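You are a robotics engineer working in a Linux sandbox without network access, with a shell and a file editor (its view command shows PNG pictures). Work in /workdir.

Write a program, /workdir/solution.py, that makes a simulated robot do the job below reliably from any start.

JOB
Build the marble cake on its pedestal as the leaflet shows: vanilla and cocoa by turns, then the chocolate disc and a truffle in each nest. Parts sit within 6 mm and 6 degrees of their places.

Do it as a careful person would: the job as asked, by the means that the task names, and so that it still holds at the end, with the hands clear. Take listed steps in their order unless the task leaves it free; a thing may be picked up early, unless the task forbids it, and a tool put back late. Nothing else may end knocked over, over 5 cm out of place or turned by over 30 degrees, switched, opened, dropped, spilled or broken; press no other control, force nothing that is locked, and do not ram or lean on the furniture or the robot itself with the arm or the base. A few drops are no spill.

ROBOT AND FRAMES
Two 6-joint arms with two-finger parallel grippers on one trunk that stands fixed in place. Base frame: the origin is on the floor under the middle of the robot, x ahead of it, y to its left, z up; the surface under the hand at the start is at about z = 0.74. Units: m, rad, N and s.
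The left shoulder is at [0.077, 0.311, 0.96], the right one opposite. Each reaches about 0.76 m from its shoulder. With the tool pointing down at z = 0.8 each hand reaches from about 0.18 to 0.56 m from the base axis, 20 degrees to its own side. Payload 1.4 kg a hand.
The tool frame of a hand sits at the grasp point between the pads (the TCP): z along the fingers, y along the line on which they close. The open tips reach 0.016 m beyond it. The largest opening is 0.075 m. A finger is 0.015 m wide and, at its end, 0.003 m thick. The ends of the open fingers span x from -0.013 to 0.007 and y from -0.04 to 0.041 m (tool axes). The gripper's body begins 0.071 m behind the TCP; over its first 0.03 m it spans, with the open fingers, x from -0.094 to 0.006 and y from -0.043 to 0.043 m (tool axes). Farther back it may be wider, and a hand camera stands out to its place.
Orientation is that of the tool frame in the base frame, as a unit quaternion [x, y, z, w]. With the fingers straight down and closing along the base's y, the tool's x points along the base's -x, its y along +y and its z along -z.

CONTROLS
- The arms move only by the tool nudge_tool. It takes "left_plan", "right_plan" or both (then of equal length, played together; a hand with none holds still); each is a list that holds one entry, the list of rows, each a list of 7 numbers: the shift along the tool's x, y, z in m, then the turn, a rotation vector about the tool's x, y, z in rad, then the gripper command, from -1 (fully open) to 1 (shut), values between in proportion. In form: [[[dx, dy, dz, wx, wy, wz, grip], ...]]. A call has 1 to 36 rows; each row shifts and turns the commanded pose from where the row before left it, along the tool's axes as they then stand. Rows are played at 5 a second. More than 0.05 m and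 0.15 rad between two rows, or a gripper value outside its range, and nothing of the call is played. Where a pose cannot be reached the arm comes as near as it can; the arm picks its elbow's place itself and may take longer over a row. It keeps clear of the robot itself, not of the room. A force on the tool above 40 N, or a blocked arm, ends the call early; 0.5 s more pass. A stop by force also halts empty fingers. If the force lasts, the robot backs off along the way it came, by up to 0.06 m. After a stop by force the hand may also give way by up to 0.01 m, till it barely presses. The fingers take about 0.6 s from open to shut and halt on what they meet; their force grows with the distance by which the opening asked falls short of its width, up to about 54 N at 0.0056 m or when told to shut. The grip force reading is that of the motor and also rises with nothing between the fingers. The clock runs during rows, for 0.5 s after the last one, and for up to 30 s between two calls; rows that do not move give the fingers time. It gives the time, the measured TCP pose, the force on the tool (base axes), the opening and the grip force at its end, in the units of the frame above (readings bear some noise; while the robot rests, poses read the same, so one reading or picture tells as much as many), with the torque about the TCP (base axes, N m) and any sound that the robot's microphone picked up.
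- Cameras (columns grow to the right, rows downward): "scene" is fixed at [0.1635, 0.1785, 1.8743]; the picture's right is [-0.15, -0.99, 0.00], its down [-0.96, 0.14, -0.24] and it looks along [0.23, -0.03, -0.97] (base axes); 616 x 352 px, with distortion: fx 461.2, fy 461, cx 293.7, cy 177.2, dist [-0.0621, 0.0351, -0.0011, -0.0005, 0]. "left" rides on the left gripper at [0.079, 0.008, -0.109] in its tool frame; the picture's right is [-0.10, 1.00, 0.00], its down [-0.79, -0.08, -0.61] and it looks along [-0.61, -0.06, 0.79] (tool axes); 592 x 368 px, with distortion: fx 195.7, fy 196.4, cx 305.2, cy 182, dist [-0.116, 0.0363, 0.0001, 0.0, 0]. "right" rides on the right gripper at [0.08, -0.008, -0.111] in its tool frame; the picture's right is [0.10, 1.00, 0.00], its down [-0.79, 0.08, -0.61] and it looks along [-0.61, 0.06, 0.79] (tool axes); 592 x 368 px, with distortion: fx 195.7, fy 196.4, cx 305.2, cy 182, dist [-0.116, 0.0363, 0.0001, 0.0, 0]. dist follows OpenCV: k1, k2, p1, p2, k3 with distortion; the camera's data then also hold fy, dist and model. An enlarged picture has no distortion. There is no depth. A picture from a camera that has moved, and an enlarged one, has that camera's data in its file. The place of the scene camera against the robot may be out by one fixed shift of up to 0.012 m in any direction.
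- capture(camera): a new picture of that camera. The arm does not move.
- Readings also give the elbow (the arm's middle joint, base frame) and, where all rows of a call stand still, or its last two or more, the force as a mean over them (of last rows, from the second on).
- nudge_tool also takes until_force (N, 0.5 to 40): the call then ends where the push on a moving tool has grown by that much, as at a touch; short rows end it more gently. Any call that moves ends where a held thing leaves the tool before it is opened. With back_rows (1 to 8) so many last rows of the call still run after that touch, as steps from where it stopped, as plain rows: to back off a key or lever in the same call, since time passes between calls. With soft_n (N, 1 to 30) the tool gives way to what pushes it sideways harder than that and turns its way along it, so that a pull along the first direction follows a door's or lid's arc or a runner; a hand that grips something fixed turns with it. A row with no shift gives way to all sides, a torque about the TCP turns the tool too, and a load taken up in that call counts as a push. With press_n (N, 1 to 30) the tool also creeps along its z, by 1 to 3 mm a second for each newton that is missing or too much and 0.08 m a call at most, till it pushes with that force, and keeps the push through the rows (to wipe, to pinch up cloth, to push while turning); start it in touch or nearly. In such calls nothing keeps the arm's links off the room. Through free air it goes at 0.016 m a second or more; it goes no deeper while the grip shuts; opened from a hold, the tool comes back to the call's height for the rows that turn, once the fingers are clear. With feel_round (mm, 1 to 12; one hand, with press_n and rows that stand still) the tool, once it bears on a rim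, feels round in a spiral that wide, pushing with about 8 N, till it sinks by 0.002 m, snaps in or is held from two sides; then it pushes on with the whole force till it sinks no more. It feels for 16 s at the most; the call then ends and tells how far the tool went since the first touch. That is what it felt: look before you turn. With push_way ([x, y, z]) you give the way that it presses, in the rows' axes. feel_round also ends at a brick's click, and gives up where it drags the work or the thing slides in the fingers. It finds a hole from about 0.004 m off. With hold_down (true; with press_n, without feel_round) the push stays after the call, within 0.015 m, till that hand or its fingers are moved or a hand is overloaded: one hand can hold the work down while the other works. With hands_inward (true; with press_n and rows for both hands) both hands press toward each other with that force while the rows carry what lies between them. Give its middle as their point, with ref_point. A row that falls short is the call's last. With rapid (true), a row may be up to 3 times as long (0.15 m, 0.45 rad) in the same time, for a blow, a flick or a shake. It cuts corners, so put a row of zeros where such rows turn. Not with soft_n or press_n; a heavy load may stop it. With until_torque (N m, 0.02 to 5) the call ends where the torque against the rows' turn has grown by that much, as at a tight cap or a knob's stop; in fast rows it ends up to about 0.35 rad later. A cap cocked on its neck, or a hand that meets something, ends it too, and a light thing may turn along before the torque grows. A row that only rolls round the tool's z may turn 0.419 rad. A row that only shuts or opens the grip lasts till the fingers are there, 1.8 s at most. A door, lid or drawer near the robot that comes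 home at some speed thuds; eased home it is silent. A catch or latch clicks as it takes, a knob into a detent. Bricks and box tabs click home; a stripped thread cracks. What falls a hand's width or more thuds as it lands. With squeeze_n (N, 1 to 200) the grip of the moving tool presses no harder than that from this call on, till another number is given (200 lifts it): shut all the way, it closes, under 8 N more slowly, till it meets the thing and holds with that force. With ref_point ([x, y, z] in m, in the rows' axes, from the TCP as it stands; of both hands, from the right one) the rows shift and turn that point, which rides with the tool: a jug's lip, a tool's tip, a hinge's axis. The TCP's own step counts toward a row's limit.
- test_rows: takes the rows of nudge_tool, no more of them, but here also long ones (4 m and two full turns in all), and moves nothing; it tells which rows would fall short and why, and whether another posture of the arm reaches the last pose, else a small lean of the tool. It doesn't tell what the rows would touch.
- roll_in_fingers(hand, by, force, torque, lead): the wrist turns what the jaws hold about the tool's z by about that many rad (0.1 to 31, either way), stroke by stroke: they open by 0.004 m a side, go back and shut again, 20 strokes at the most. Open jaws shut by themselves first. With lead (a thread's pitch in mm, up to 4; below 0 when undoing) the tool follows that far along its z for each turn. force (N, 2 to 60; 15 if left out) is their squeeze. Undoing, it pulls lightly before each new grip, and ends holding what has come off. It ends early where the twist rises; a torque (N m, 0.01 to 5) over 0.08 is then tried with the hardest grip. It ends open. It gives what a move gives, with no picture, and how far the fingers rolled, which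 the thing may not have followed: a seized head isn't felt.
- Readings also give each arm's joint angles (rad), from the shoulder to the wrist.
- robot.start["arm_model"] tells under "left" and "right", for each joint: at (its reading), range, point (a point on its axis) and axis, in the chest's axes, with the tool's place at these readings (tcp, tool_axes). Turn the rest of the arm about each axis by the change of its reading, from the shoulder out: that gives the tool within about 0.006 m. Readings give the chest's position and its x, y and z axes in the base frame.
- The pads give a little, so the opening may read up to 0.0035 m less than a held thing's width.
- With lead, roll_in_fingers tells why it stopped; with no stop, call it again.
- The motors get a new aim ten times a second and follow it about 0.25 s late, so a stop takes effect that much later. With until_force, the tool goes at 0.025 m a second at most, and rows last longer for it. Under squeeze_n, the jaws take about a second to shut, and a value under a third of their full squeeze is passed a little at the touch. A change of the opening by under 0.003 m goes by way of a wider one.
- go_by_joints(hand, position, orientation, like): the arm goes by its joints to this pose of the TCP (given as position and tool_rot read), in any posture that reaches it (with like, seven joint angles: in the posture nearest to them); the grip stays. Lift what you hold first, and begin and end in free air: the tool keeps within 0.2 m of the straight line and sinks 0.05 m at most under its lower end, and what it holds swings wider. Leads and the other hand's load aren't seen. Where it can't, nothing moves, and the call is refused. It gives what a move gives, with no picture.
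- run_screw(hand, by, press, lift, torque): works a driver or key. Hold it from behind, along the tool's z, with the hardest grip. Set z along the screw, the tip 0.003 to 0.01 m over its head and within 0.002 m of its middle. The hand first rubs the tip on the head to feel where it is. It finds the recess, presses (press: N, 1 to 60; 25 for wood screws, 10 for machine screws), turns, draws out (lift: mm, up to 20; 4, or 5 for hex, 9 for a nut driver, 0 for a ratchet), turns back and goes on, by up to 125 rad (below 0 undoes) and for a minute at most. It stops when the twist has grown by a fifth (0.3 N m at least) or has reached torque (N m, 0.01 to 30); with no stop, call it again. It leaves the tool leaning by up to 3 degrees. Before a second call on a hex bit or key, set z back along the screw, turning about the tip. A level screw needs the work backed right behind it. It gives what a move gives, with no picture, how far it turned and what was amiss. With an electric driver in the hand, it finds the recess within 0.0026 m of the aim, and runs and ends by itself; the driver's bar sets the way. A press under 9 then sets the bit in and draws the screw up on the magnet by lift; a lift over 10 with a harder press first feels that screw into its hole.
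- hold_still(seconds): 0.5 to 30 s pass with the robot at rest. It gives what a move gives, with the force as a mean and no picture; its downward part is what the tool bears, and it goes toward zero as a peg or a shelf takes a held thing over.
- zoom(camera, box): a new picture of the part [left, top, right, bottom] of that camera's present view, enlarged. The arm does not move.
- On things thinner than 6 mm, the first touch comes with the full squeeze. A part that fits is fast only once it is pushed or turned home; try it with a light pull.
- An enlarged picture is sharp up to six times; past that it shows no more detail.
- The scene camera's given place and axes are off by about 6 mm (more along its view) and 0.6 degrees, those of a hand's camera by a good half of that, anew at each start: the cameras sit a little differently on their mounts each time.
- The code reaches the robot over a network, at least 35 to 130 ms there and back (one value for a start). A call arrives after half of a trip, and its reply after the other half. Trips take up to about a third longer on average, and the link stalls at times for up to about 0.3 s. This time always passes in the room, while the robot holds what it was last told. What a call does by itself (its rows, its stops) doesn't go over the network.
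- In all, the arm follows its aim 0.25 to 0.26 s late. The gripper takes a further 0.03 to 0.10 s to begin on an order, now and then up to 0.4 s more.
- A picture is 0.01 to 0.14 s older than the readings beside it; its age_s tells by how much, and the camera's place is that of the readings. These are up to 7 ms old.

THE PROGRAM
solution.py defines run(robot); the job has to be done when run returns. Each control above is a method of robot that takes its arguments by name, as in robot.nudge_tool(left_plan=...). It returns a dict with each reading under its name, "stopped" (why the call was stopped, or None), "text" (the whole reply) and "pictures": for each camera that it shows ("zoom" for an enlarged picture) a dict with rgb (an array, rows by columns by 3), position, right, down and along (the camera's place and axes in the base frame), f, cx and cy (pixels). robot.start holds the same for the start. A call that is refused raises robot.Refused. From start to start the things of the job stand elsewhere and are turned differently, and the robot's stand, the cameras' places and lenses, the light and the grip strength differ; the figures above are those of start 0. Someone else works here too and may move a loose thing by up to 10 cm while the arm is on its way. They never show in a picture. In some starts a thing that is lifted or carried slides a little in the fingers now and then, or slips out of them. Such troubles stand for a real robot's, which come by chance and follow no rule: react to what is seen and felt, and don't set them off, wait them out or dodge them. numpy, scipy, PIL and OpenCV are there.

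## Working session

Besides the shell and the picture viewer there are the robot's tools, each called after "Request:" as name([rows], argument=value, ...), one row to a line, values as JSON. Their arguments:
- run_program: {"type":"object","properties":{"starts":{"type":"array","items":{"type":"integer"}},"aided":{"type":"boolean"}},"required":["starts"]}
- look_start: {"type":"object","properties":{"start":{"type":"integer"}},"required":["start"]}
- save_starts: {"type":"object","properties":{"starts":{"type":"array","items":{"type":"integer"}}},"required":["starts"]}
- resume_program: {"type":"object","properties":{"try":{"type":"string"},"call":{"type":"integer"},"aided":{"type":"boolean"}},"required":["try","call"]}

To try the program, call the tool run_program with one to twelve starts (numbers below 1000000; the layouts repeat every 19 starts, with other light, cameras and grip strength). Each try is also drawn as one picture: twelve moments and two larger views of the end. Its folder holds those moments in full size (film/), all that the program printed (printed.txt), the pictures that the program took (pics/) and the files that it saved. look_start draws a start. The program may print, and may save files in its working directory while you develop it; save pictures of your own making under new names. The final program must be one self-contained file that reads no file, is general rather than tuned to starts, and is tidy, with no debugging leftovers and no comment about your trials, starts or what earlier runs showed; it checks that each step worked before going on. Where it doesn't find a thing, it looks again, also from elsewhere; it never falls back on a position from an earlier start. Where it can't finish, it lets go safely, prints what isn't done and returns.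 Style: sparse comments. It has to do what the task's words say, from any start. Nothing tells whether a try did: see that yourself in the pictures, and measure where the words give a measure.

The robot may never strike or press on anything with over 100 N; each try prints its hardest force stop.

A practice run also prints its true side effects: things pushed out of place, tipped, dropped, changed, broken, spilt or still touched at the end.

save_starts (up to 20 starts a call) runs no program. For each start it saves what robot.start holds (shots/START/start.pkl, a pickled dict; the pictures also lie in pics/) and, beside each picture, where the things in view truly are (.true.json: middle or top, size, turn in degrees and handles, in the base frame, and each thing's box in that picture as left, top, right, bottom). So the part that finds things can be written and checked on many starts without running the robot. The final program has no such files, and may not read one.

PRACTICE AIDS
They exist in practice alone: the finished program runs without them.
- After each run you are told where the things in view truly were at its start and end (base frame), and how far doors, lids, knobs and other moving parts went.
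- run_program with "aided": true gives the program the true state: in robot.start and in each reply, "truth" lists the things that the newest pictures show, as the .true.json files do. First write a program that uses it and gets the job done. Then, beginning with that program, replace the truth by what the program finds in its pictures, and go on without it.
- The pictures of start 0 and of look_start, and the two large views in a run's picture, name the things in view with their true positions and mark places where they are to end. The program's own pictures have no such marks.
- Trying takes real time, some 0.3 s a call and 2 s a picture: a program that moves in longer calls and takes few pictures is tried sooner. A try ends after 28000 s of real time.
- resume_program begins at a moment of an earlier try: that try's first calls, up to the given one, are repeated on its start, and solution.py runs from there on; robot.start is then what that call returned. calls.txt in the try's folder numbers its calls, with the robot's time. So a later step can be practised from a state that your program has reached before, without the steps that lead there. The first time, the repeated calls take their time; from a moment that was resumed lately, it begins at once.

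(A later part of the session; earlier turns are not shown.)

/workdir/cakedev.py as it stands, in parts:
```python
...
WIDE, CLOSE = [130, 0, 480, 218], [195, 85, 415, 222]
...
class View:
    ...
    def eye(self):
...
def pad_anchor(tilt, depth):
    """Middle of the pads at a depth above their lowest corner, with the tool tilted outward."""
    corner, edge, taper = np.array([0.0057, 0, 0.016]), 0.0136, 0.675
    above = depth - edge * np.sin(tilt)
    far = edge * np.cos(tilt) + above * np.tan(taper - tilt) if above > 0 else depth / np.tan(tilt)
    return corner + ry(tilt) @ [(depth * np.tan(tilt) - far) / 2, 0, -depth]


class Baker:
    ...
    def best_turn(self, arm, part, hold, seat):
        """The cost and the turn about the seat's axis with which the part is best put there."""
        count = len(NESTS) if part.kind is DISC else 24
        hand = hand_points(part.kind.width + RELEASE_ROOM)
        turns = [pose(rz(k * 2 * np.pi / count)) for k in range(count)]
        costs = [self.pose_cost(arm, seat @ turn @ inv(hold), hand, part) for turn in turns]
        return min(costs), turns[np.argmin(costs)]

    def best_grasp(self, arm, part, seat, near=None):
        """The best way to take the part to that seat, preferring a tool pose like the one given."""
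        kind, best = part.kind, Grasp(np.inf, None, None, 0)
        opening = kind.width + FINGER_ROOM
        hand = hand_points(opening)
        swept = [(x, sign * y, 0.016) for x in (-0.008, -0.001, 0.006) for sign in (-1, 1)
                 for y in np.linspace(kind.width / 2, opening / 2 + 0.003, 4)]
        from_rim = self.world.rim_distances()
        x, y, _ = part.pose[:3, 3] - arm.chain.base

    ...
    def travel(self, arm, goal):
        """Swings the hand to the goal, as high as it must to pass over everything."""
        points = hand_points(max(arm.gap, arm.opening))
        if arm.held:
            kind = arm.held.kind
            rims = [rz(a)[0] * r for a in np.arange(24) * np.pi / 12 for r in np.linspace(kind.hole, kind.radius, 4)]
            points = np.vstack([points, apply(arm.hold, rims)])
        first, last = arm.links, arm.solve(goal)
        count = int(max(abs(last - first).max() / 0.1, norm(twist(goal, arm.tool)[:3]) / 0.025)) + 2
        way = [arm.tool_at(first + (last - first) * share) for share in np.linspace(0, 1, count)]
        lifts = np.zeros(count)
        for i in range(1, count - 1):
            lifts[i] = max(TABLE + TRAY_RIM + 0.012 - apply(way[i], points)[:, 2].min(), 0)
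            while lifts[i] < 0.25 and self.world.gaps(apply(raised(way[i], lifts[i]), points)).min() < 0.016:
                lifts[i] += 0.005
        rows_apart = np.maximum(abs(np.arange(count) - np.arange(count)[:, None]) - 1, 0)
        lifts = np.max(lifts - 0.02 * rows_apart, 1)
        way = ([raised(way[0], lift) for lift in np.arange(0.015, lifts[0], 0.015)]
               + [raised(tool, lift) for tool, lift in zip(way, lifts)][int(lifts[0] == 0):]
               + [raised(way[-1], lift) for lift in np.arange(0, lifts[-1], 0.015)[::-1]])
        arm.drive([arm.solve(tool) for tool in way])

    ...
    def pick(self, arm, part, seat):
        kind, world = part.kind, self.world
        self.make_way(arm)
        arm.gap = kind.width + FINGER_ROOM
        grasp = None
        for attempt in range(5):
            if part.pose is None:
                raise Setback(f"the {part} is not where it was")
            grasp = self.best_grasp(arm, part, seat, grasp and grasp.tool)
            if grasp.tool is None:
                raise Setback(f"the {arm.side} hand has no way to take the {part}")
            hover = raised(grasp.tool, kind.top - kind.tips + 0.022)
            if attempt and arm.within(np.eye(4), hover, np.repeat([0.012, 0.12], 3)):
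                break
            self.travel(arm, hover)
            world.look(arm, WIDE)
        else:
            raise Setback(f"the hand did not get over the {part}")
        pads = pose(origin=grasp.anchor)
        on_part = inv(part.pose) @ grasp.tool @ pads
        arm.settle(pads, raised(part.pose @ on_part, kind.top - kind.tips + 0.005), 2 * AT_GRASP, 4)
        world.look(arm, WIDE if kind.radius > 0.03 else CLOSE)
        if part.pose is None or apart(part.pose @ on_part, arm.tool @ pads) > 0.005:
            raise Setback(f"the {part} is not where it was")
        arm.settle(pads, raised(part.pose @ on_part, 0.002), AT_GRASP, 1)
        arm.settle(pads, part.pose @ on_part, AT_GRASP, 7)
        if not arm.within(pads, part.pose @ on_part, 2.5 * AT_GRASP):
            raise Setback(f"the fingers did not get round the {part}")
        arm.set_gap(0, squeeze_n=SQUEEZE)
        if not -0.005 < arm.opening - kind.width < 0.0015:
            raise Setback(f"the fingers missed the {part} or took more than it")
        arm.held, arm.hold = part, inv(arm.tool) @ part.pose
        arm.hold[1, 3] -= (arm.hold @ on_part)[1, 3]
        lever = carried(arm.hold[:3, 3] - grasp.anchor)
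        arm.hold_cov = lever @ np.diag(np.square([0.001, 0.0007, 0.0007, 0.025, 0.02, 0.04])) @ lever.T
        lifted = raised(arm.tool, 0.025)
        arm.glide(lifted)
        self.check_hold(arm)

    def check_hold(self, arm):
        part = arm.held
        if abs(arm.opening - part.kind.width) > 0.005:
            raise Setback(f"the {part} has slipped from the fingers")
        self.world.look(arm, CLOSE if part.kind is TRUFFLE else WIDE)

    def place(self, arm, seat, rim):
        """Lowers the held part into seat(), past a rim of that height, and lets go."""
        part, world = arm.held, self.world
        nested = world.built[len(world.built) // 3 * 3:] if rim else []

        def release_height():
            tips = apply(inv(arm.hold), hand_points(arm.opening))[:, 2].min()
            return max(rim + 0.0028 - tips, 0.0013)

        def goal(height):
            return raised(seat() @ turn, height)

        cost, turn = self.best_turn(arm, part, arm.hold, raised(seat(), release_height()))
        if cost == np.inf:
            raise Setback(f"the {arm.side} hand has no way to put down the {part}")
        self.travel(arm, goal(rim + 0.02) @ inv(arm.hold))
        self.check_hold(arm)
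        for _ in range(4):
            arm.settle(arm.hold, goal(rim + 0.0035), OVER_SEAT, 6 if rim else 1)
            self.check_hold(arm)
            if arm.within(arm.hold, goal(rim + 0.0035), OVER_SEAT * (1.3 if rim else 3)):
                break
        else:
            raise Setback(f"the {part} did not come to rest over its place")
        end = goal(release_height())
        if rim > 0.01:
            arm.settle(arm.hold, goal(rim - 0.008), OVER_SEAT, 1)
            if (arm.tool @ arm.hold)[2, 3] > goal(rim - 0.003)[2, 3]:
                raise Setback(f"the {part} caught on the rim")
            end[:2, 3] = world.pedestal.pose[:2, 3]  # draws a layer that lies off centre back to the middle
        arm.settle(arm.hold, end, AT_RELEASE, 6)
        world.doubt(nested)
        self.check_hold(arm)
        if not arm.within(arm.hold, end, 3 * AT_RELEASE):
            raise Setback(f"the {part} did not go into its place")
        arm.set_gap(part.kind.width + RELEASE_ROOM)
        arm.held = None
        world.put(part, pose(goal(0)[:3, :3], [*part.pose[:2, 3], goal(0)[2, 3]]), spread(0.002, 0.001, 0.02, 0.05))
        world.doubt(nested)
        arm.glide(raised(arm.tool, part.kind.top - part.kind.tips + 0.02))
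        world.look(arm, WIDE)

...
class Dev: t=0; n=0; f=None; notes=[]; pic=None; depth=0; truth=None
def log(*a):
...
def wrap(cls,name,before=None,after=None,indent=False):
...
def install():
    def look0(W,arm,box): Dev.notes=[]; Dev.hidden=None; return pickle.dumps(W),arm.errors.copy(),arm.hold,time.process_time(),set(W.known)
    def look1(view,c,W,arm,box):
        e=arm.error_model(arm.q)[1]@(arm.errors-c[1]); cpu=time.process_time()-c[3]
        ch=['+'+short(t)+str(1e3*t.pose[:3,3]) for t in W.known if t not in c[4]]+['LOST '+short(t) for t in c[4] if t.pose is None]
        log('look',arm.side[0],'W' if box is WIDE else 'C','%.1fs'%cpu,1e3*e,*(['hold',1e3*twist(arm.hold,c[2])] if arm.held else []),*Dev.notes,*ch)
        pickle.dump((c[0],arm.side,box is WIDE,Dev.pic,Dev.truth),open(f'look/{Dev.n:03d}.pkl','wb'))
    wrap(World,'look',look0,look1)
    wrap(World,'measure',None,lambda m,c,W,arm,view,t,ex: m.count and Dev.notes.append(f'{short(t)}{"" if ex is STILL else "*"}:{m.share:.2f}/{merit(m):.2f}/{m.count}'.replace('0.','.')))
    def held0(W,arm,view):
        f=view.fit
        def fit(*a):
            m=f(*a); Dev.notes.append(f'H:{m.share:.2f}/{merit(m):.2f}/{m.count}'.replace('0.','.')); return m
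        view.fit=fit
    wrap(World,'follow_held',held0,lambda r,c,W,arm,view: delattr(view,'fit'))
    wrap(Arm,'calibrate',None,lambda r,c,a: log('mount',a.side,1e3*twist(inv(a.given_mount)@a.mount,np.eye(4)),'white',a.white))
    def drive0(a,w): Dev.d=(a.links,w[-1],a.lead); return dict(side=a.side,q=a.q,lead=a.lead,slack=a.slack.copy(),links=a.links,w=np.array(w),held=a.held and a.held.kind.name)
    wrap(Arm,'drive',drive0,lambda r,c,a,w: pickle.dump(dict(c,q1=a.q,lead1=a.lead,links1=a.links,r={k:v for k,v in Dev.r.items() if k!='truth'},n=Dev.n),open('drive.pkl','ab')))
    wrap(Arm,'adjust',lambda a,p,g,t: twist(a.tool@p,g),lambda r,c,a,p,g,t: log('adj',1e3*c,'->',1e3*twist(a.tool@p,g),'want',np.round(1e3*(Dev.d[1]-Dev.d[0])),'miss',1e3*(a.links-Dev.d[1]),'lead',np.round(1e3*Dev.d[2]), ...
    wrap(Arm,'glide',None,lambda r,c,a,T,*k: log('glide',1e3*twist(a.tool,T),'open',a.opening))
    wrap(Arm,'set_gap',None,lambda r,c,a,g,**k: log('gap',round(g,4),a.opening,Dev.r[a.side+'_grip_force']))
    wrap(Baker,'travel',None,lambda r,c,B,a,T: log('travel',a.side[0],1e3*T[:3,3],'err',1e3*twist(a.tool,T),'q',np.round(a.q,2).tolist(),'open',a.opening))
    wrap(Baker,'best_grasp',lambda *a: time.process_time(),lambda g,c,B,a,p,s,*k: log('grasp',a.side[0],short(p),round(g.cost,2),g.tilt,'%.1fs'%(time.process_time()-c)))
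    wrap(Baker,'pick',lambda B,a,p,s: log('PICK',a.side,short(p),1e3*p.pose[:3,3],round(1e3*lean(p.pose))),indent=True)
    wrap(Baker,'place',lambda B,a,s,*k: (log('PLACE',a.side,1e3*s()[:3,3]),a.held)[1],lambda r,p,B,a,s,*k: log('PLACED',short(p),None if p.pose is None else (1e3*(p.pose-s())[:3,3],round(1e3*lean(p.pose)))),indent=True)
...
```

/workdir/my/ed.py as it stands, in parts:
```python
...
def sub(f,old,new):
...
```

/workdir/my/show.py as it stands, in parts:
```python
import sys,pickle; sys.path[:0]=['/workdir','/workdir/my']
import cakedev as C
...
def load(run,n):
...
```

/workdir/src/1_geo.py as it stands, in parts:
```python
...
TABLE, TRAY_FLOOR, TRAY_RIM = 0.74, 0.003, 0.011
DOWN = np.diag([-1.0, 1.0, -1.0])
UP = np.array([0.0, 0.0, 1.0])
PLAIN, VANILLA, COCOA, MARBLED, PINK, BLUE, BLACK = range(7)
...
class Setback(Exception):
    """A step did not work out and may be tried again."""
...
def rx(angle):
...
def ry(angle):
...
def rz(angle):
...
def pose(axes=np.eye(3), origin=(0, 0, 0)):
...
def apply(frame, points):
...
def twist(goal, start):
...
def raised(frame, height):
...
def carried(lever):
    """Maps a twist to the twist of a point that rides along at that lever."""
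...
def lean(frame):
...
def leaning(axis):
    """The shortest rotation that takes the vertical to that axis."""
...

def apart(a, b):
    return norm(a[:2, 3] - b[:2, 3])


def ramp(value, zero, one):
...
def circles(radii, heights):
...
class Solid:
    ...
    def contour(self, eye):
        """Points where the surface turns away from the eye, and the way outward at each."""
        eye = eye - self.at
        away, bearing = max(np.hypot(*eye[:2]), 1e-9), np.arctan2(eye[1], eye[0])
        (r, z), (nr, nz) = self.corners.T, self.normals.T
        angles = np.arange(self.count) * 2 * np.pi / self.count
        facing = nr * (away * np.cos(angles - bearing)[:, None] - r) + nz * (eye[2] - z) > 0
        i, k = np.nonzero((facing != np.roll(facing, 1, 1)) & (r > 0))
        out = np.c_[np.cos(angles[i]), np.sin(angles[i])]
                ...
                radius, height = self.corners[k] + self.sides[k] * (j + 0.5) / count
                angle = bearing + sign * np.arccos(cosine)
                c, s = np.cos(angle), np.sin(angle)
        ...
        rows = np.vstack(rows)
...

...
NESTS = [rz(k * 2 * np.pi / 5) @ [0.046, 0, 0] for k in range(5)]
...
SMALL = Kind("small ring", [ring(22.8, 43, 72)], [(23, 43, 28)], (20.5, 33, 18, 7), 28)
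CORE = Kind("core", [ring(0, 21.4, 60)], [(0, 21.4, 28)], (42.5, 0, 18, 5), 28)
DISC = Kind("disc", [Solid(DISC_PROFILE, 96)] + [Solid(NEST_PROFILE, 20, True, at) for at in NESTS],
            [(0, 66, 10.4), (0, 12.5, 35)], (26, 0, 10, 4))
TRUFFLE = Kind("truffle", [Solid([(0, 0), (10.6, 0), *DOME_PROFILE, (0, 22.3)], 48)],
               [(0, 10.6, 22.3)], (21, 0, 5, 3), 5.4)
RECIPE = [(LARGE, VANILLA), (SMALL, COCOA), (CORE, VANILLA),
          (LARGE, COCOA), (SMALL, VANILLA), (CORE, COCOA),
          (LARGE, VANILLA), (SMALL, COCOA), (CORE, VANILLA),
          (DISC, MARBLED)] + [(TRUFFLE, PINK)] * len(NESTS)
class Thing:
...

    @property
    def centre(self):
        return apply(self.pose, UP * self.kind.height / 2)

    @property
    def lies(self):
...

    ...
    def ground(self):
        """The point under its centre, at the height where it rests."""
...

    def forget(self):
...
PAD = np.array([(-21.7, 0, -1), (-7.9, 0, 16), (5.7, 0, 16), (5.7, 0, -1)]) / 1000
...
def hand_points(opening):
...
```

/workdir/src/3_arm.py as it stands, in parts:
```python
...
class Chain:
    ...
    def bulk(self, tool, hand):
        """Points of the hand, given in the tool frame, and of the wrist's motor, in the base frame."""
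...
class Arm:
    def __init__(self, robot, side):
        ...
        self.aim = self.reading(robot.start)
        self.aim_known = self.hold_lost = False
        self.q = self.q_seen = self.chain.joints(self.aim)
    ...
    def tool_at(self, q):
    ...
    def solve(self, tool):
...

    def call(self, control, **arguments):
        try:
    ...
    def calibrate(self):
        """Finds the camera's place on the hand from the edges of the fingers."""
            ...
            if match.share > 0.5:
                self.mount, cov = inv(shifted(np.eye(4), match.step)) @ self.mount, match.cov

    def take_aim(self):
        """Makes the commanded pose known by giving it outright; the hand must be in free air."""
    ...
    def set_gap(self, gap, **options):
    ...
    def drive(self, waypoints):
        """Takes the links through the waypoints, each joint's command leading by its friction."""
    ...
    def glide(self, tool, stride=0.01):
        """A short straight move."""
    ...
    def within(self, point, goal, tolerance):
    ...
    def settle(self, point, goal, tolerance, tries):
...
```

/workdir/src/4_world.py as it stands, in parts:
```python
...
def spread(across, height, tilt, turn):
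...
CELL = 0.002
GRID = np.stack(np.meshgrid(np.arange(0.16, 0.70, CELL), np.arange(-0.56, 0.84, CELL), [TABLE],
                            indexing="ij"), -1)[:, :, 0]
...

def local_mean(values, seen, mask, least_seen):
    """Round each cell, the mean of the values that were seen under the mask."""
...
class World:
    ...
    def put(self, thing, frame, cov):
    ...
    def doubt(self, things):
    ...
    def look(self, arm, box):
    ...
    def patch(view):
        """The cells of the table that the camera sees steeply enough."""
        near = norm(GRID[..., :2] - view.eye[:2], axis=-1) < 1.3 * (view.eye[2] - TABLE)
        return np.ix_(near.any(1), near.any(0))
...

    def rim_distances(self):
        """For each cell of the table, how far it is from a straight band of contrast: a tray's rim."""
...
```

```bash
cd /workdir; cat > src/5_job.py <<'E'
# The job. Tolerances are for a twist: across twice, height, tilt twice, turn.

SQUEEZE = 16
FINGER_ROOM, RELEASE_ROOM = 0.014, 0.009
AT_GRASP = np.array([0.0015, 0.0015, 0.0012, 0.035, 0.035, 0.06])
OVER_SEAT = np.array([0.001, 0.001, 0.002, 0.03, 0.03, 0.06])
AT_RELEASE = np.array([0.0011, 0.0011, 0.0013, 0.035, 0.035, 0.06])
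TRIES = 8
# Places to look from: the hand, its swing and its distance from the shoulder.
LOOKOUTS = [("left", -0.6, 0.39), ("left", 0.0, 0.27), ("left", 0.5, 0.39),
            ("right", 0.6, 0.39), ("right", 0.3, 0.27), ("right", -0.05, 0.39),
            ("right", 0.25, 0.39), ("right", 0.75, 0.29), ("left", 0.7, 0.26), ("left", 0.9, 0.39),
            ("left", -0.1, 0.39), ("left", -0.7, 0.29), ("right", -0.3, 0.27), ("right", -0.45, 0.39)]
PARKED = {"left": 0.2, "right": -0.2}
Grasp = namedtuple("Grasp", "cost tool anchor tilt plunge")
COST = attrgetter("cost")


def pad_anchor(tilt, depth):
    """Middle of the pads at a depth above their lowest corner, with the tool tilted outward."""
    x, _, z = (PAD @ ry(tilt)).T
    lowest, level = z.argmax(), z.max() - depth
    ends = [np.interp(level, z[side], x[side]) for side in (slice(lowest + 1), slice(None, lowest - 1, -1))]
    return ry(tilt) @ [np.mean(ends), 0, level]


def footing(kind, hold):
    """What a held part is set down on: its underside, or an edge if the hand cannot turn it quite upright."""
    tilt = np.arctan2(-hold[0, 2], -hold[2, 2])
    if -0.55 < tilt < 0.92:
        return hold
    short = np.clip(tilt, -0.55, 0.7) - tilt
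    axes = ry(short) @ hold[:3, :3]
    return pose(axes, hold[:3, 3] - axes[:, 2] * kind.radius * abs(np.sin(short)))


class Baker:
    def __init__(self, robot):
        self.left, self.right = Arm(robot, "left"), Arm(robot, "right")
        self.world = World([self.left, self.right])
        self.tries = Counter()

    # What belongs where

    def seats(self, index):
        """The places where the part with that number in the recipe may sit."""
        built, pedestal, kind = self.world.built, self.world.pedestal, RECIPE[index][0]
        if pedestal.pose is None:
            raise Setback("the pedestal was not found")
        if kind is TRUFFLE:
            nests = apply(built[RECIPE.index((DISC, MARBLED))].pose, NESTS) + 0.005 * UP
            return [pose(origin=nest) for nest in sorted(nests, key=lambda nest: -nest[1])]
        if kind in (SMALL, CORE):
            return [pose(origin=built[index - 1].pose[:3, 3])]
        below = built[index - 3] if index else pedestal
        return [pose(origin=[*pedestal.pose[:2, 3], below.pose[2, 3] + below.kind.height])]

    def misfit(self, part, index):
        """How far the part is from its seat, as a share of what the job allows."""
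        if part not in self.world.standing:
            return np.inf
        shift = min(norm(twist(part.pose, seat)[:3]) for seat in self.seats(index))
        turn = np.angle(complex(*part.pose[:2, 0]) ** len(NESTS)) / len(NESTS) if part.kind is DISC else 0
        return max(shift / 0.006, np.degrees(np.hypot(lean(part.pose), turn)) / 6)

    def choices(self):
        """The loose parts of the sort that comes next."""
        built = self.world.built
        return [part for part in self.world.standing
                if part not in built and (part.kind, part.colour) in RECIPE[len(built):len(built) + 1]]

    def review(self):
        """Counts as built just those parts that were seen in their places."""
        built = self.world.built
        built[:] = [part for i, part in enumerate(built) if part.kind is not TRUFFLE or self.misfit(part, i) < 1]
        for part in self.choices():
            if part in self.choices() and self.misfit(part, len(built)) < min(0.5 + 0.1 * self.tries[len(built)], 1):
                built.append(part)

    # Planning

    def pose_cost(self, arm, tool, hand, skip):
        q = arm.solve(tool)
        room = min(arm.chain.room(q), arm.chain.room(arm.solve(raised(tool, 0.04))))
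        if room < 0.03 or q[2] > 2.5:
            return np.inf
        points = arm.chain.bulk(tool, hand)
        gaps = self.world.gaps(points, skip)
        if gaps.min() < -0.002 or points[:, 2].min() < TABLE - 0.003:
            return np.inf
        return 3 * np.sum(ramp(gaps, 0.012, 0) ** 2) + ramp(room, 0.3, 0) ** 2 + 0.3 * q[5] ** 2 + q[4] ** 2

    def best_turn(self, arm, part, hold, seat):
        """The cost and the turn about the seat's axis with which the part is best put there."""
        count = len(NESTS) if part.kind is DISC else 24
        hand, foot = hand_points(part.kind.width + RELEASE_ROOM), footing(part.kind, hold)
        turns = [pose(rz(k * 2 * np.pi / count)) for k in range(count)]
        costs = [self.pose_cost(arm, seat @ turn @ inv(foot), hand, part) for turn in turns]
        return min(costs) + 30 * lean(inv(foot) @ hold) ** 2, turns[np.argmin(costs)]

    def best_grasp(self, arm, part, seat, near=None):
        """The best way to take the part to that seat, preferring a tool pose like the one given."""
        kind, best = part.kind, Grasp(np.inf, None, None, 0, 0)
        opening = kind.width + FINGER_ROOM
        hand = hand_points(opening)
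        swept = [(x, sign * y, 0.016) for x in (-0.008, -0.001, 0.006) for sign in (-1, 1)
                 for y in np.linspace(kind.width / 2, opening / 2 + 0.003, 4)]
        from_rim = self.world.rim_distances()
        tilts, slants = [0.1, 0.0, 0.2, 0.3, 0.4, 0.5, 0.6, 0.7, 0.8], [0]
        if part.lies:
            stand = pose(rz(bearing(part.pose[:3, 2])), apply(part.pose, 0.35 * kind.height * UP))
            rolls, depth, plunge = (0, np.pi), 0.005, kind.radius + 0.005
            tilts += [-0.15, -0.3, -0.45, -0.55]
            seat = self.free_spot(arm, part)
        else:
            axes = leaning(part.pose[:3, 2]) @ rz(bearing(part.centre - arm.chain.base))
            stand = pose(axes, apply(part.pose, (kind.tips + kind.depth) * UP))
            rolls, depth, plunge = np.arange(-1.75, 1.8, 0.25), kind.depth, kind.top - kind.tips
            slants += [0.15, 0.3] if kind is TRUFFLE else []

        def option(tilt, slant, side, roll):
            axes = stand[:3, :3] @ rz(roll) @ rx(-slant * np.sign(roll)) @ ry(-tilt) @ DOWN
            anchor = pad_anchor(tilt, depth)
            tool = pose(axes, apply(stand, slant * kind.radius * UP) + side * axes[:, 1] - axes @ anchor)
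            tips = apply(tool, swept)
            cells = np.clip((tips - GRID[0, 0])[:, :2] / CELL + 0.5, 0, np.array(from_rim.shape) - 1).astype(int)
            on_rim = ramp(from_rim[tuple(cells.T)], 0.006, 0) * ramp(tips[:, 2] - TABLE, 0.018, TRAY_RIM)
            cost = 8 * ((tilt - 0.1) ** 2 + slant ** 2) + on_rim.max() + 15 * on_rim.mean()
            cost += 0 if near is None else ramp(norm(twist(tool, near) / np.repeat([0.03, 0.3], 3)), 0, 1)
            return Grasp(cost + self.pose_cost(arm, tool, hand, part), tool, anchor, tilt, plunge)

        for tilt, slant, side in itertools.product(tilts, slants, {-kind.off_axis, kind.off_axis}):
            if 8 * ((tilt - 0.1) ** 2 + slant ** 2) > best.cost:
                continue
            options = sorted((option(tilt, slant, side, roll) for roll in rolls), key=COST)
            for grasp in options[:4 if kind is DISC or part.lies else 1]:
                if grasp.cost < best.cost:
                    cost = grasp.cost + self.best_turn(arm, part, inv(grasp.tool) @ part.pose, seat)[0]
                    best = min(best, grasp._replace(cost=cost), key=COST)
        return best

    def free_spot(self, arm, part):
        """A bare place on the table that this hand and the left one reach."""
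        smooth = (self.world.ground < 0.2).astype(np.uint8)
        room = CELL * cv2.distanceTransform(np.pad(smooth, 1), cv2.DIST_L2, 3)[1:-1, 1:-1] - part.kind.radius
        cost = 20 * ramp(room, 0.012, -0.01) + 3 * ramp(GRID[..., 0], 0.32, 0.2)
        for thing in self.world.standing:
            if thing is not part:
                gap = cell_distances(thing.centre) - thing.kind.radius - part.kind.radius
                cost += 10 * ramp(gap, 0.05, 0) ** 3 + 100 * ramp(gap, 0.01, 0)
        for base in (self.left.chain.base, arm.chain.base):
            cost += 300 * np.maximum(abs(cell_distances(base) - 0.34) - 0.03, 0) ** 2
        return pose(origin=GRID[np.unravel_index(cost.argmin(), cost.shape)] + TRAY_FLOOR * UP)

    def clearance(self, arm, tool):
        """How far the hand in that pose and what it holds are from the standing things and from the table."""
        points = hand_points(max(arm.gap, arm.opening))
        if arm.held:
            kind = arm.held.kind
            faces = circles(np.linspace(kind.hole, kind.radius, 4), (0, kind.height))
            points = np.vstack([points, apply(arm.hold, faces)])
        points = arm.chain.bulk(tool, points)
        return self.world.gaps(points).min(), points[:, 2].min() - TABLE

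    # Moves

    def travel(self, arm, goal):
        """Swings the hand to the goal, as high as it must to pass over everything."""
        first, last = arm.links, arm.solve(goal)
        count = int(max(abs(last - first).max() / 0.1, norm(twist(goal, arm.tool)[:3]) / 0.025)) + 2
        way = [arm.tool_at(first + (last - first) * share) for share in np.linspace(0, 1, count)]
        lifts = np.zeros(count)
        for i in range(1, count - 1):
            lifts[i] = max(TRAY_RIM + 0.012 - self.clearance(arm, way[i])[1], 0)
            while lifts[i] < 0.25 and self.clearance(arm, raised(way[i], lifts[i]))[0] < 0.016:
                lifts[i] += 0.005
        rows_apart = np.maximum(abs(np.arange(count) - np.arange(count)[:, None]) - 1, 0)
        lifts = np.max(lifts - 0.02 * rows_apart, 1)
        way = ([raised(way[0], lift) for lift in np.arange(0.015, lifts[0], 0.015)]
               + [raised(tool, lift) for tool, lift in zip(way, lifts)][int(lifts[0] == 0):]
               + [raised(way[-1], lift) for lift in np.arange(0, lifts[-1], 0.015)[::-1]])
        arm.drive([arm.solve(tool) for tool in way])

    def overlook(self, arm, swing, out):
        axes = rz(swing)
        place = [*(arm.chain.base + out * axes[:, 0])[:2], TABLE + 0.2]
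        self.travel(arm, pose(axes @ ry(0.39 - out) @ DOWN, place))

    def make_way(self, for_arm):
        other = self.right if for_arm is self.left else self.left
        if other.q[0] / PARKED[other.side] < -0.5:
            self.overlook(other, PARKED[other.side], 0.3)

    def lookouts(self, frame):
        arm = self.left if frame[1, 3] > -0.03 else self.right
        way = frame[:2, 3] - arm.chain.base[:2]
        return [(arm.side, bearing(way) + aside, np.clip(norm(way) - 0.02, 0.26, 0.39)) for aside in (-0.2, 0.2)]

    def look_from(self, side, swing, out):
        arm = getattr(self, side)
        self.make_way(arm)
        self.overlook(arm, swing, out)
        self.world.look(arm, WIDE)

    def search(self):
        """Looks where missing things were last seen, then all over the table, until all are found."""
        world = self.world
        lost = [thing.last_pose for thing in world.things if thing.pose is None and thing.last_pose is not None]
        for lookout in itertools.chain(*map(self.lookouts, lost), LOOKOUTS):
            if world.known != world.things:
                self.look_from(*lookout)

    def pick(self, arm, part, seat):
        kind, world = part.kind, self.world
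        self.make_way(arm)
        arm.gap = kind.width + FINGER_ROOM
        grasp = None
        for attempt in range(5):
            if part.pose is None:
                raise Setback(f"the {part} is not where it was")
            grasp = self.best_grasp(arm, part, seat, grasp and grasp.tool)
            if grasp.tool is None:
                raise Setback(f"the {arm.side} hand has no way to take the {part}")
            hover = raised(grasp.tool, grasp.plunge + 0.022)
            if attempt and arm.within(np.eye(4), hover, np.repeat([0.012, 0.12], 3)):
                break
            self.travel(arm, hover)
            world.look(arm, WIDE)
        else:
            raise Setback(f"the hand did not get over the {part}")
        pads = pose(origin=grasp.anchor)
        on_part = inv(part.pose) @ grasp.tool @ pads
        arm.settle(pads, raised(part.pose @ on_part, grasp.plunge + 0.005), 2 * AT_GRASP, 4)
        world.look(arm, WIDE if kind.radius > 0.03 else CLOSE)
        if part.pose is None or not arm.within(pads, part.pose @ on_part, np.array([0.005, 0.005, 0.04] + [0.25] * 3)):
            raise Setback(f"the {part} is not where it was")
        arm.settle(pads, raised(part.pose @ on_part, 0.002), AT_GRASP, 1)
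        arm.settle(pads, part.pose @ on_part, AT_GRASP, 7)
        if not arm.within(pads, part.pose @ on_part, 2.5 * AT_GRASP):
            raise Setback(f"the fingers did not get round the {part}")
        arm.set_gap(0, squeeze_n=SQUEEZE)
        if not -0.005 < arm.opening - kind.width < 0.0015:
            world.doubt([part])
            raise Setback(f"the fingers missed the {part} or took more than it")
        world.vacate(part)
        arm.held, arm.hold, arm.hold_lost = part, inv(arm.tool) @ part.pose, False
        arm.hold[1, 3] -= (arm.hold @ on_part)[1, 3]
        lever = carried(arm.hold[:3, 3] - grasp.anchor)
        arm.hold_cov = lever @ np.diag(np.square([0.001, 0.0007, 0.0007, 0.025, 0.02, 0.04])) @ lever.T
        arm.glide(raised(arm.tool, 0.025))
        self.check_hold(arm)

    def check_hold(self, arm):
        part, was_lost = arm.held, arm.hold_lost
        if not arm.grips:
            raise Setback(f"the {part} has slipped from the fingers")
        self.world.look(arm, CLOSE if part.kind is TRUFFLE else WIDE)
        if arm.hold_lost and not was_lost:
            raise Setback(f"the {part} has turned in the fingers")

    def place(self, arm, seat, rim):
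        """Lowers the held part into seat(), past a rim of that height, and lets go."""
        part, world = arm.held, self.world
        nested = world.built[len(world.built) // 3 * 3:] if rim else []

        def foot():
            return footing(part.kind, arm.hold)

        def release_height():
            return max(rim + 0.0028 - apply(inv(foot()), hand_points(arm.opening))[:, 2].min(), 0.0013)

        def goal(height):
            return raised(seat() @ turn, height)

        cost, turn = self.best_turn(arm, part, arm.hold, raised(seat(), release_height()))
        if cost == np.inf:
            raise Setback(f"the {arm.side} hand has no way to put down the {part}")
        self.travel(arm, goal(rim + 0.02) @ inv(foot()))
        self.check_hold(arm)
        for _ in range(4):
            if self.pose_cost(arm, goal(rim + 0.0035) @ inv(foot()), hand_points(arm.opening), part) == np.inf:
                raise Setback(f"the {arm.side} hand has no room to put down the {part}")
            arm.settle(foot(), goal(rim + 0.0035), OVER_SEAT, 6 if rim else 1)
            self.check_hold(arm)
            if arm.within(foot(), goal(rim + 0.0035), OVER_SEAT * (1.3 if rim else 3)):
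                break
        else:
            raise Setback(f"the {part} did not come to rest over its place")
        end = goal(release_height())
        if rim > 0.01:
            arm.settle(foot(), goal(rim - 0.008), OVER_SEAT, 1)
            if (arm.tool @ foot())[2, 3] > goal(rim - 0.003)[2, 3]:
                raise Setback(f"the {part} caught on the rim")
            end[:2, 3] = world.pedestal.pose[:2, 3]  # draws a layer that lies off centre back to the middle
        arm.settle(foot(), end, AT_RELEASE, 6)
        world.doubt(nested)
        self.check_hold(arm)
        if not arm.within(foot(), end, 3 * AT_RELEASE):
            raise Setback(f"the {part} did not go into its place")
        self.release(arm)
        world.put(part, pose(goal(0)[:3, :3], [*part.pose[:2, 3], goal(0)[2, 3]]), spread(0.002, 0.001, 0.02, 0.05))
        world.doubt(nested)
        world.look(arm, WIDE)

    @staticmethod
    def release(arm):
        kind = arm.held.kind
        top = apply(arm.tool @ arm.hold, circles([kind.radius], (0, kind.top)))[:, 2].max()
        arm.set_gap(kind.width + RELEASE_ROOM)
        arm.held = None
        arm.glide(raised(arm.tool, top + 0.02 - apply(arm.tool, hand_points(arm.gap))[:, 2].min()))

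    def put_aside(self, arm):
        spot = self.free_spot(arm, arm.held)
        self.make_way(arm)
        self.place(arm, lambda: spot, 0)

    def free(self, arm):
        """Gets a hand clear and empty after a setback."""
        if arm.gap == 0:
            arm.set_gap(0)
            if arm.held and not arm.grips:
                arm.held.pose = arm.tool @ arm.hold
                arm.held.forget()
                arm.held = None
            if not arm.held:
                arm.set_gap(arm.opening + RELEASE_ROOM)
        if min(self.clearance(arm, arm.tool)) < 0.02:
            arm.glide(raised(arm.tool, 0.04))
        if not arm.aim_known:
            arm.take_aim()
        if arm.held:
            self.put_aside(arm)

    # The course of the work

    def fetch(self, part, seat):
        """Gets the part into the left hand, by way of the right one if it lies far off."""
        grasp = self.best_grasp(self.left, part, seat)
        if part.pose[1, 3] < 0.1 and (grasp.tool is None or grasp.tilt > 0.35 or part.lies):
            spot = self.free_spot(self.right, part)
            if self.best_grasp(self.right, part, spot).cost < grasp.cost:
                self.pick(self.right, part, spot)
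                self.put_aside(self.right)
        self.pick(self.left, part, seat)

    def add(self, index):
        kind, left = RECIPE[index][0], self.left
        if not self.choices():
            raise Setback(f"the {Thing(*RECIPE[index])} was not found")
        part = min(self.choices(), key=lambda thing: (thing.ground[2] < TABLE + 0.02, self.tries[thing] // 3,
                                                      norm(thing.centre - left.chain.base)))
        self.tries[part] += 1
        seats, number = self.seats(index), 0
        if kind is TRUFFLE:
            placed = [other.pose for other in self.world.built if other.kind is TRUFFLE]
            number = np.argmin([any(apart(seat, other) < 0.02 for other in placed) for seat in seats])
        self.fetch(part, raised(seats[number], max(kind.rim - kind.tips + 0.003, 0)))
        if footing(kind, left.hold) is left.hold:
            self.place(left, lambda: self.seats(index)[number], kind.rim)
        else:
            self.put_aside(left)

    def step(self, hands_free):
        """Adds the next part or looks the finished cake over; tells whether it is done."""
        built = self.world.built
        index = len(built)
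        for arm in (self.right, self.left):
            if not hands_free:
                self.free(arm)
            if not arm.calibrated:
                arm.calibrate()
        self.search()
        if index == len(RECIPE) or (built and self.tries[index] > 2):
            for lookout in self.lookouts(self.world.pedestal.pose):
                self.look_from(*lookout)
        self.review()
        if len(built) < len(RECIPE):
            self.add(len(built))
            self.review()
            return False
        return index == len(RECIPE)

    def build(self):
        built, hands_free, done, trouble = self.world.built, False, False, None
        while not done and self.tries[len(built)] < TRIES:
            self.tries[len(built)] += 1
            try:
                done, hands_free = self.step(hands_free), True
                trouble = "a part would not stay in its place"
            except Setback as setback:
                hands_free, trouble = False, setback
        if len(built) < len(RECIPE):
            missing = ", ".join(str(Thing(*entry)) for entry in RECIPE[len(built):])
            print(f"Stopped, as {trouble}. Not in place: {missing}.")
        for index, part in enumerate(built):
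            if self.misfit(part, index) > 1:
                print(f"Part {index + 1}, the {part}, is out of place.")

    def withdraw(self, arm):
        """Parks the hand; what it cannot put aside is lowered onto whatever lies beneath it."""
        with suppress(Setback):
            self.free(arm)
        with suppress(Setback):
            if arm.held:
                low = arm.tool
                while min(self.clearance(arm, low)) > 0.005:
                    low = raised(low, -0.002)
                arm.glide(low)
        with suppress(Setback):
            if arm.held:
                self.release(arm)
            self.overlook(arm, PARKED[arm.side], 0.3)


def run(robot):
    baker = Baker(robot)
    try:
        baker.build()
    finally:
        baker.withdraw(baker.right)
        baker.withdraw(baker.left)
E
cat > /tmp/e2.py <<'E'
import sys; sys.path.insert(0,'/workdir/my')
from ed import *
g,a,w='1_geo.py','3_arm.py','4_world.py'
sub(g,'''def apart(a, b):''','''def bearing(vector):
    return np.arctan2(vector[1], vector[0])


def apart(a, b):''')
sub(g,'''away, bearing = max(np.hypot(*eye[:2]), 1e-9), np.arctan2(eye[1], eye[0])''','''away, to_eye = max(np.hypot(*eye[:2]), 1e-9), bearing(eye)''')
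sub(g,'angles - bearing)','angles - to_eye)'); sub(g,'angle = bearing + sign','angle = to_eye + sign')
sub(a,'self.aim_known = self.hold_lost = False','self.aim_known = self.calibrated = self.hold_lost = False')
sub(a,'''@ self.mount, match.cov
''','''@ self.mount, match.cov
        self.calibrated = True
''')
sub(a,'''    def call(self, control''','''    @property
    def grips(self):
        return abs(self.opening - self.held.kind.width) < 0.005

    def call(self, control''')
sub(w,'''def local_mean(''','''def cell_distances(point):
    return norm(GRID[..., :2] - point[:2], axis=-1)


def local_mean(''')
sub(w,'near = norm(GRID[..., :2] - view.eye[:2], axis=-1) <','near = cell_distances(view.eye) <')
sub(w,'''    def rim_distances(self):''','''    def vacate(self, part):
        """Notes that the table is flat where the part stood."""
        if part.ground[2] < TABLE + TRAY_RIM and lean(part.pose) < 0.03:
            self.ground[cell_distances(part.centre) < part.kind.radius] = 0

    def rim_distances(self):''')
sub('dev.py','''    wrap(Baker,'pick',''','''    wrap(World,'identify',lambda W,a,v,t,l: lean(t.pose),lambda r,c,W,a,v,t,l: r and t.last_pose is not None and Dev.notes.append(f'STANCE {short(t)} {c:.2f}>{lean(t.pose):.2f}'))
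    wrap(Baker,'step',lambda B,h: log('STEP',len(B.world.built),B.tries[len(B.world.built)]))
    wrap(Baker,'pick',''')
E
python /tmp/e2.py; sh mk.sh; python - <<'E'
import sys; sys.path[:0]=['/workdir']
from cakedev import *
for t in (-.55,-.3,0,.1,.5,.8): print(t,[1e3*pad_anchor(t,d) for d in (.003,.005,.013)])
E
python my/show.py 009_start39 498 503 507 537 008_start23 545 559; ls runs/008_start23/look | tail -12 | tr '\n' ' '
```

```text
-0.55 [array([-7.9,  0. , 12.5]), array([-7.9,  0. , 10.2]), array([-6.5,  0. ,  1.6])]
-0.3 [array([-4.5,  0. , 13.9]), array([-3.9,  0. , 12. ]), array([-7.9,  0. ,  2.4])]
0 [array([-2.3,  0. , 13. ]), array([-3.1,  0. , 11. ]), array([-6.4,  0. ,  3. ])]
0.1 [array([-1.7,  0. , 13.7]), array([-2.5,  0. , 11.8]), array([-5.5,  0. ,  4.1])]
0.5 [array([ 2.6,  0. , 14.3]), array([ 0.5,  0. , 13.2]), array([-3.2,  0. ,  6. ])]
0.8 [array([ 3.6,  0. , 13.8]), array([ 2.2,  0. , 12.4]), array([-2.5,  0. ,  5.8])]
009_start39 498 t13:0.49/0.48/76 t13*:0.46/0.46/76 t13*:0.49/0.49/76 t13*:0.64/0.64/76 t13*:0.58/0.58/88 t13*:1.00/0.99/73
009_start39 503 P0:0.92/0.92/74 D1:0.91/0.91/186 Lv2:0.93/0.93/41 Lc3:0.88/0.88/43 Lv4:0.93/0.93/46 t11:0.89/0.89/38 t15:0.83/0.83/18 t13*:0.78/0.78/76 t13*:0.93/0.93/76 t13*:0.61/0.60/71 t13*:1.00/1.00/92
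009_start39 507 t13:0.51/0.51/76 t13*:0.61/0.60/76 t13*:0.62/0.62/76 t13*:0.72/0.68/72 t13*:0.52/0.51/84 t13*:0.99/0.98/92
009_start39 537 P0:0.98/0.98/58 D1:0.88/0.85/200 Lv2:0.89/0.89/19 Lc3:0.90/0.90/30 Lv4:0.91/0.91/34 t11:0.86/0.86/57 t12:0.83/0.83/71 t13:0.47/0.46/68 t13*:0.42/0.42/76 t13*:0.47/0.47/76 t13*:0.64/0.63/72 t13*:0.95/0.92/92 t13*:0.94/0.94/86 t13*:0.67/0.67/92 t13*:0.56/0.55/88 t13*:0.68/0.68/92 t13*:0.53/0.53/90 t13*:0.55/0.55/74 t13*:0.57/0.56/81 t15:0.88/0.87/58
008_start23 545 P0:0.00/0.00/56 P0*:0.00/0.00/56 D1:0.00/0.00/73 D1*:0.00/0.00/73 Lv2:0.00/0.00/42 Lv2*:0.00/0.00/42 Lc3:0.00/0.00/37 Lc3*:0.00/0.00/37 Lv4:0.00/0.00/31 Lv4*:0.00/0.00/31 t13:0.00/0.00/17 t13*:0.00/0.00/17 t15*:0.96/0.96/49
008_start23 559 Lv2:0.00/0.00/31 Lv2*:0.00/0.00/31 Lc3:0.00/0.00/24 t15:0.79/0.78/72
615.pkl 617.pkl 619.pkl 621.pkl 623.pkl 625.pkl 628.pkl 630.pkl 632.pkl 634.pkl 637.pkl 639.pkl 
```

```bash
cd /workdir; python my/show.py 009_start39 503 537 008_start23 545 559 >/dev/null; cat > my/evalstance.py <<'E'
import sys,re,glob,os; sys.path[:0]=['/workdir/my']
from show import *
from multiprocessing import Pool
def one(run):
    out=[]
    for f in sorted(glob.glob(f'/workdir/runs/{run}/look/*.pkl')):
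        n=os.path.basename(f)[:-4]; W,arm,box,pic,truth=load(run,n); W.map_ground=lambda v:None
        before={t:(None if t.pose is None else t.pose.copy()) for t in W.things}
        W.look(arm,box)
        if arm.held and arm.hold_lost: out.append(f'{run} {n} HOLDLOST {short(arm.held)}')
        for t in W.things:
            if t is arm.held: continue
            b=before[t]
            def near(p):
                if not truth: return None
                c=apply(p,UP*t.kind.top/2); k=min(truth,key=lambda k:norm(k['centre']-c)); return round(1e3*norm(k['centre']-c)),k.get('tilt')
            if b is not None and t.pose is None: out.append(f'{run} {n} LOST {short(t)} {near(b)}')
            elif t.pose is not None and lean(t.pose)>.05: out.append(f'{run} {n} LEAN {short(t)} {np.degrees(lean(t.pose)):.0f} az {np.degrees(bearing(t.pose[:3,2])):.0f} {near(t.pose)}')
    return out
if __name__=='__main__':
    runs=[r.split('/')[-1] for p in sys.argv[1:] for r in sorted(glob.glob(f'/workdir/runs/{p}*'))]
    print(*sum(Pool(2).map(one,runs),[]),sep='\n')
E
time python my/evalstance.py 008 009 | head -70
```

```text
008_start20 122 LEAN Lc3 7 az 27 (6, 6)
008_start20 124 LEAN Lc3 7 az 27 (6, 6)
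008_start20 126 LEAN Lc3 7 az 27 (6, 6)
008_start20 128 LEAN Lc3 7 az 27 (6, 6)
008_start20 130 LEAN Lc3 7 az 27 (6, 6)
008_start20 142 LEAN Lc3 12 az -39 (218, 0)
008_start20 144 LEAN Lc3 12 az -39 (218, 0)
008_start20 155 LEAN Lc3 7 az 28 (6, 7)
008_start20 157 LEAN Lc3 7 az 28 (6, 7)
008_start20 159 LEAN Lc3 7 az 28 (6, 7)
008_start20 161 LEAN Lc3 7 az 28 (6, 7)
008_start20 163 LEAN Lc3 7 az 28 (6, 7)
008_start20 175 LEAN Lc3 12 az -38 (216, 0)
008_start20 177 LEAN Lc3 12 az -38 (216, 0)
008_start20 188 LEAN Lc3 7 az 27 (6, 7)
008_start20 190 LEAN Lc3 7 az 27 (6, 7)
008_start20 192 LEAN Lc3 7 az 27 (7, 7)
008_start20 194 LEAN Lc3 7 az 27 (7, 7)
008_start20 196 LEAN Lc3 7 az 27 (7, 7)
008_start20 208 LEAN Lc3 12 az -38 (217, 0)
008_start20 210 LEAN Lc3 12 az -38 (217, 0)
008_start23 267 LEAN t15 92 az -90 (210, 0)
008_start23 526 LEAN t13 92 az -55 (4, 0)
008_start23 547 LOST t11 (61, 0)
008_start23 547 LOST t12 (99, 0)
008_start23 547 LOST t13 (112, 0)
008_start23 547 LOST t14 (43, 0)
008_start23 553 LEAN t15 91 az 84 (7, 95)
008_start23 561 LEAN t15 93 az 87 (7, 95)
008_start23 568 LEAN t12 5 az 49 (4, 0)
008_start23 568 LEAN t13 6 az 34 (5, 0)
008_start23 568 LEAN t14 7 az -70 (13, 0)
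008_start23 570 LEAN t11 92 az 176 (58, 0)
008_start23 570 LOST t13 (112, 0)
008_start23 570 LOST t14 (43, 0)
008_start23 577 LEAN t11 92 az 75 (48, 0)
008_start23 577 LEAN t13 92 az 31 (5, 0)
008_start23 577 LEAN t14 91 az 50 (8, 0)
008_start23 579 LOST t11 (61, 0)
008_start23 579 LOST t12 (99, 0)
008_start23 579 LOST t13 (112, 0)
008_start23 579 LOST t14 (43, 0)
008_start23 581 LEAN t11 92 az 138 (78, 0)
008_start23 581 LEAN t13 92 az -1 (7, 0)
008_start23 593 LEAN t15 92 az 87 (8, 95)
008_start23 600 LEAN t12 7 az 48 (6, 0)
008_start23 600 LEAN t13 92 az 36 (10, 0)
008_start23 600 LEAN t14 12 az -44 (7, 0)
008_start23 602 LOST t11 (61, 0)
008_start23 602 LOST t13 (112, 0)
008_start23 602 LOST t14 (43, 0)
008_start23 609 LEAN t11 92 az -102 (27, 0)
008_start23 609 LEAN t12 91 az 51 (9, 0)
008_start23 609 LEAN t13 92 az 30 (6, 0)
008_start23 611 LOST t11 (61, 0)
008_start23 611 LOST t12 (99, 0)
008_start23 611 LOST t13 (112, 0)
008_start23 611 LOST t14 (43, 0)
008_start23 613 LEAN t11 92 az 138 (77, 0)
008_start23 613 LEAN t13 5 az 57 (17, 0)
008_start23 617 LEAN t15 92 az 84 (6, 95)
008_start23 625 LEAN t15 93 az 87 (8, 95)
008_start23 632 LEAN t11 12 az -62 (19, 0)
008_start23 632 LEAN t12 3 az 36 (4, 0)
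008_start23 632 LEAN t13 6 az 33 (5, 0)
008_start23 634 LEAN t11 91 az -39 (58, 0)
008_start23 634 LOST t13 (112, 0)
008_start23 634 LOST t14 (43, 0)
008_start29 457 LEAN t15 7 az 117 (11, 0)
008_start29 500 LEAN t14 3 az -29 (16, 0)
real	1m45.611s
user	3m8.515s
sys	0m3.232s
```

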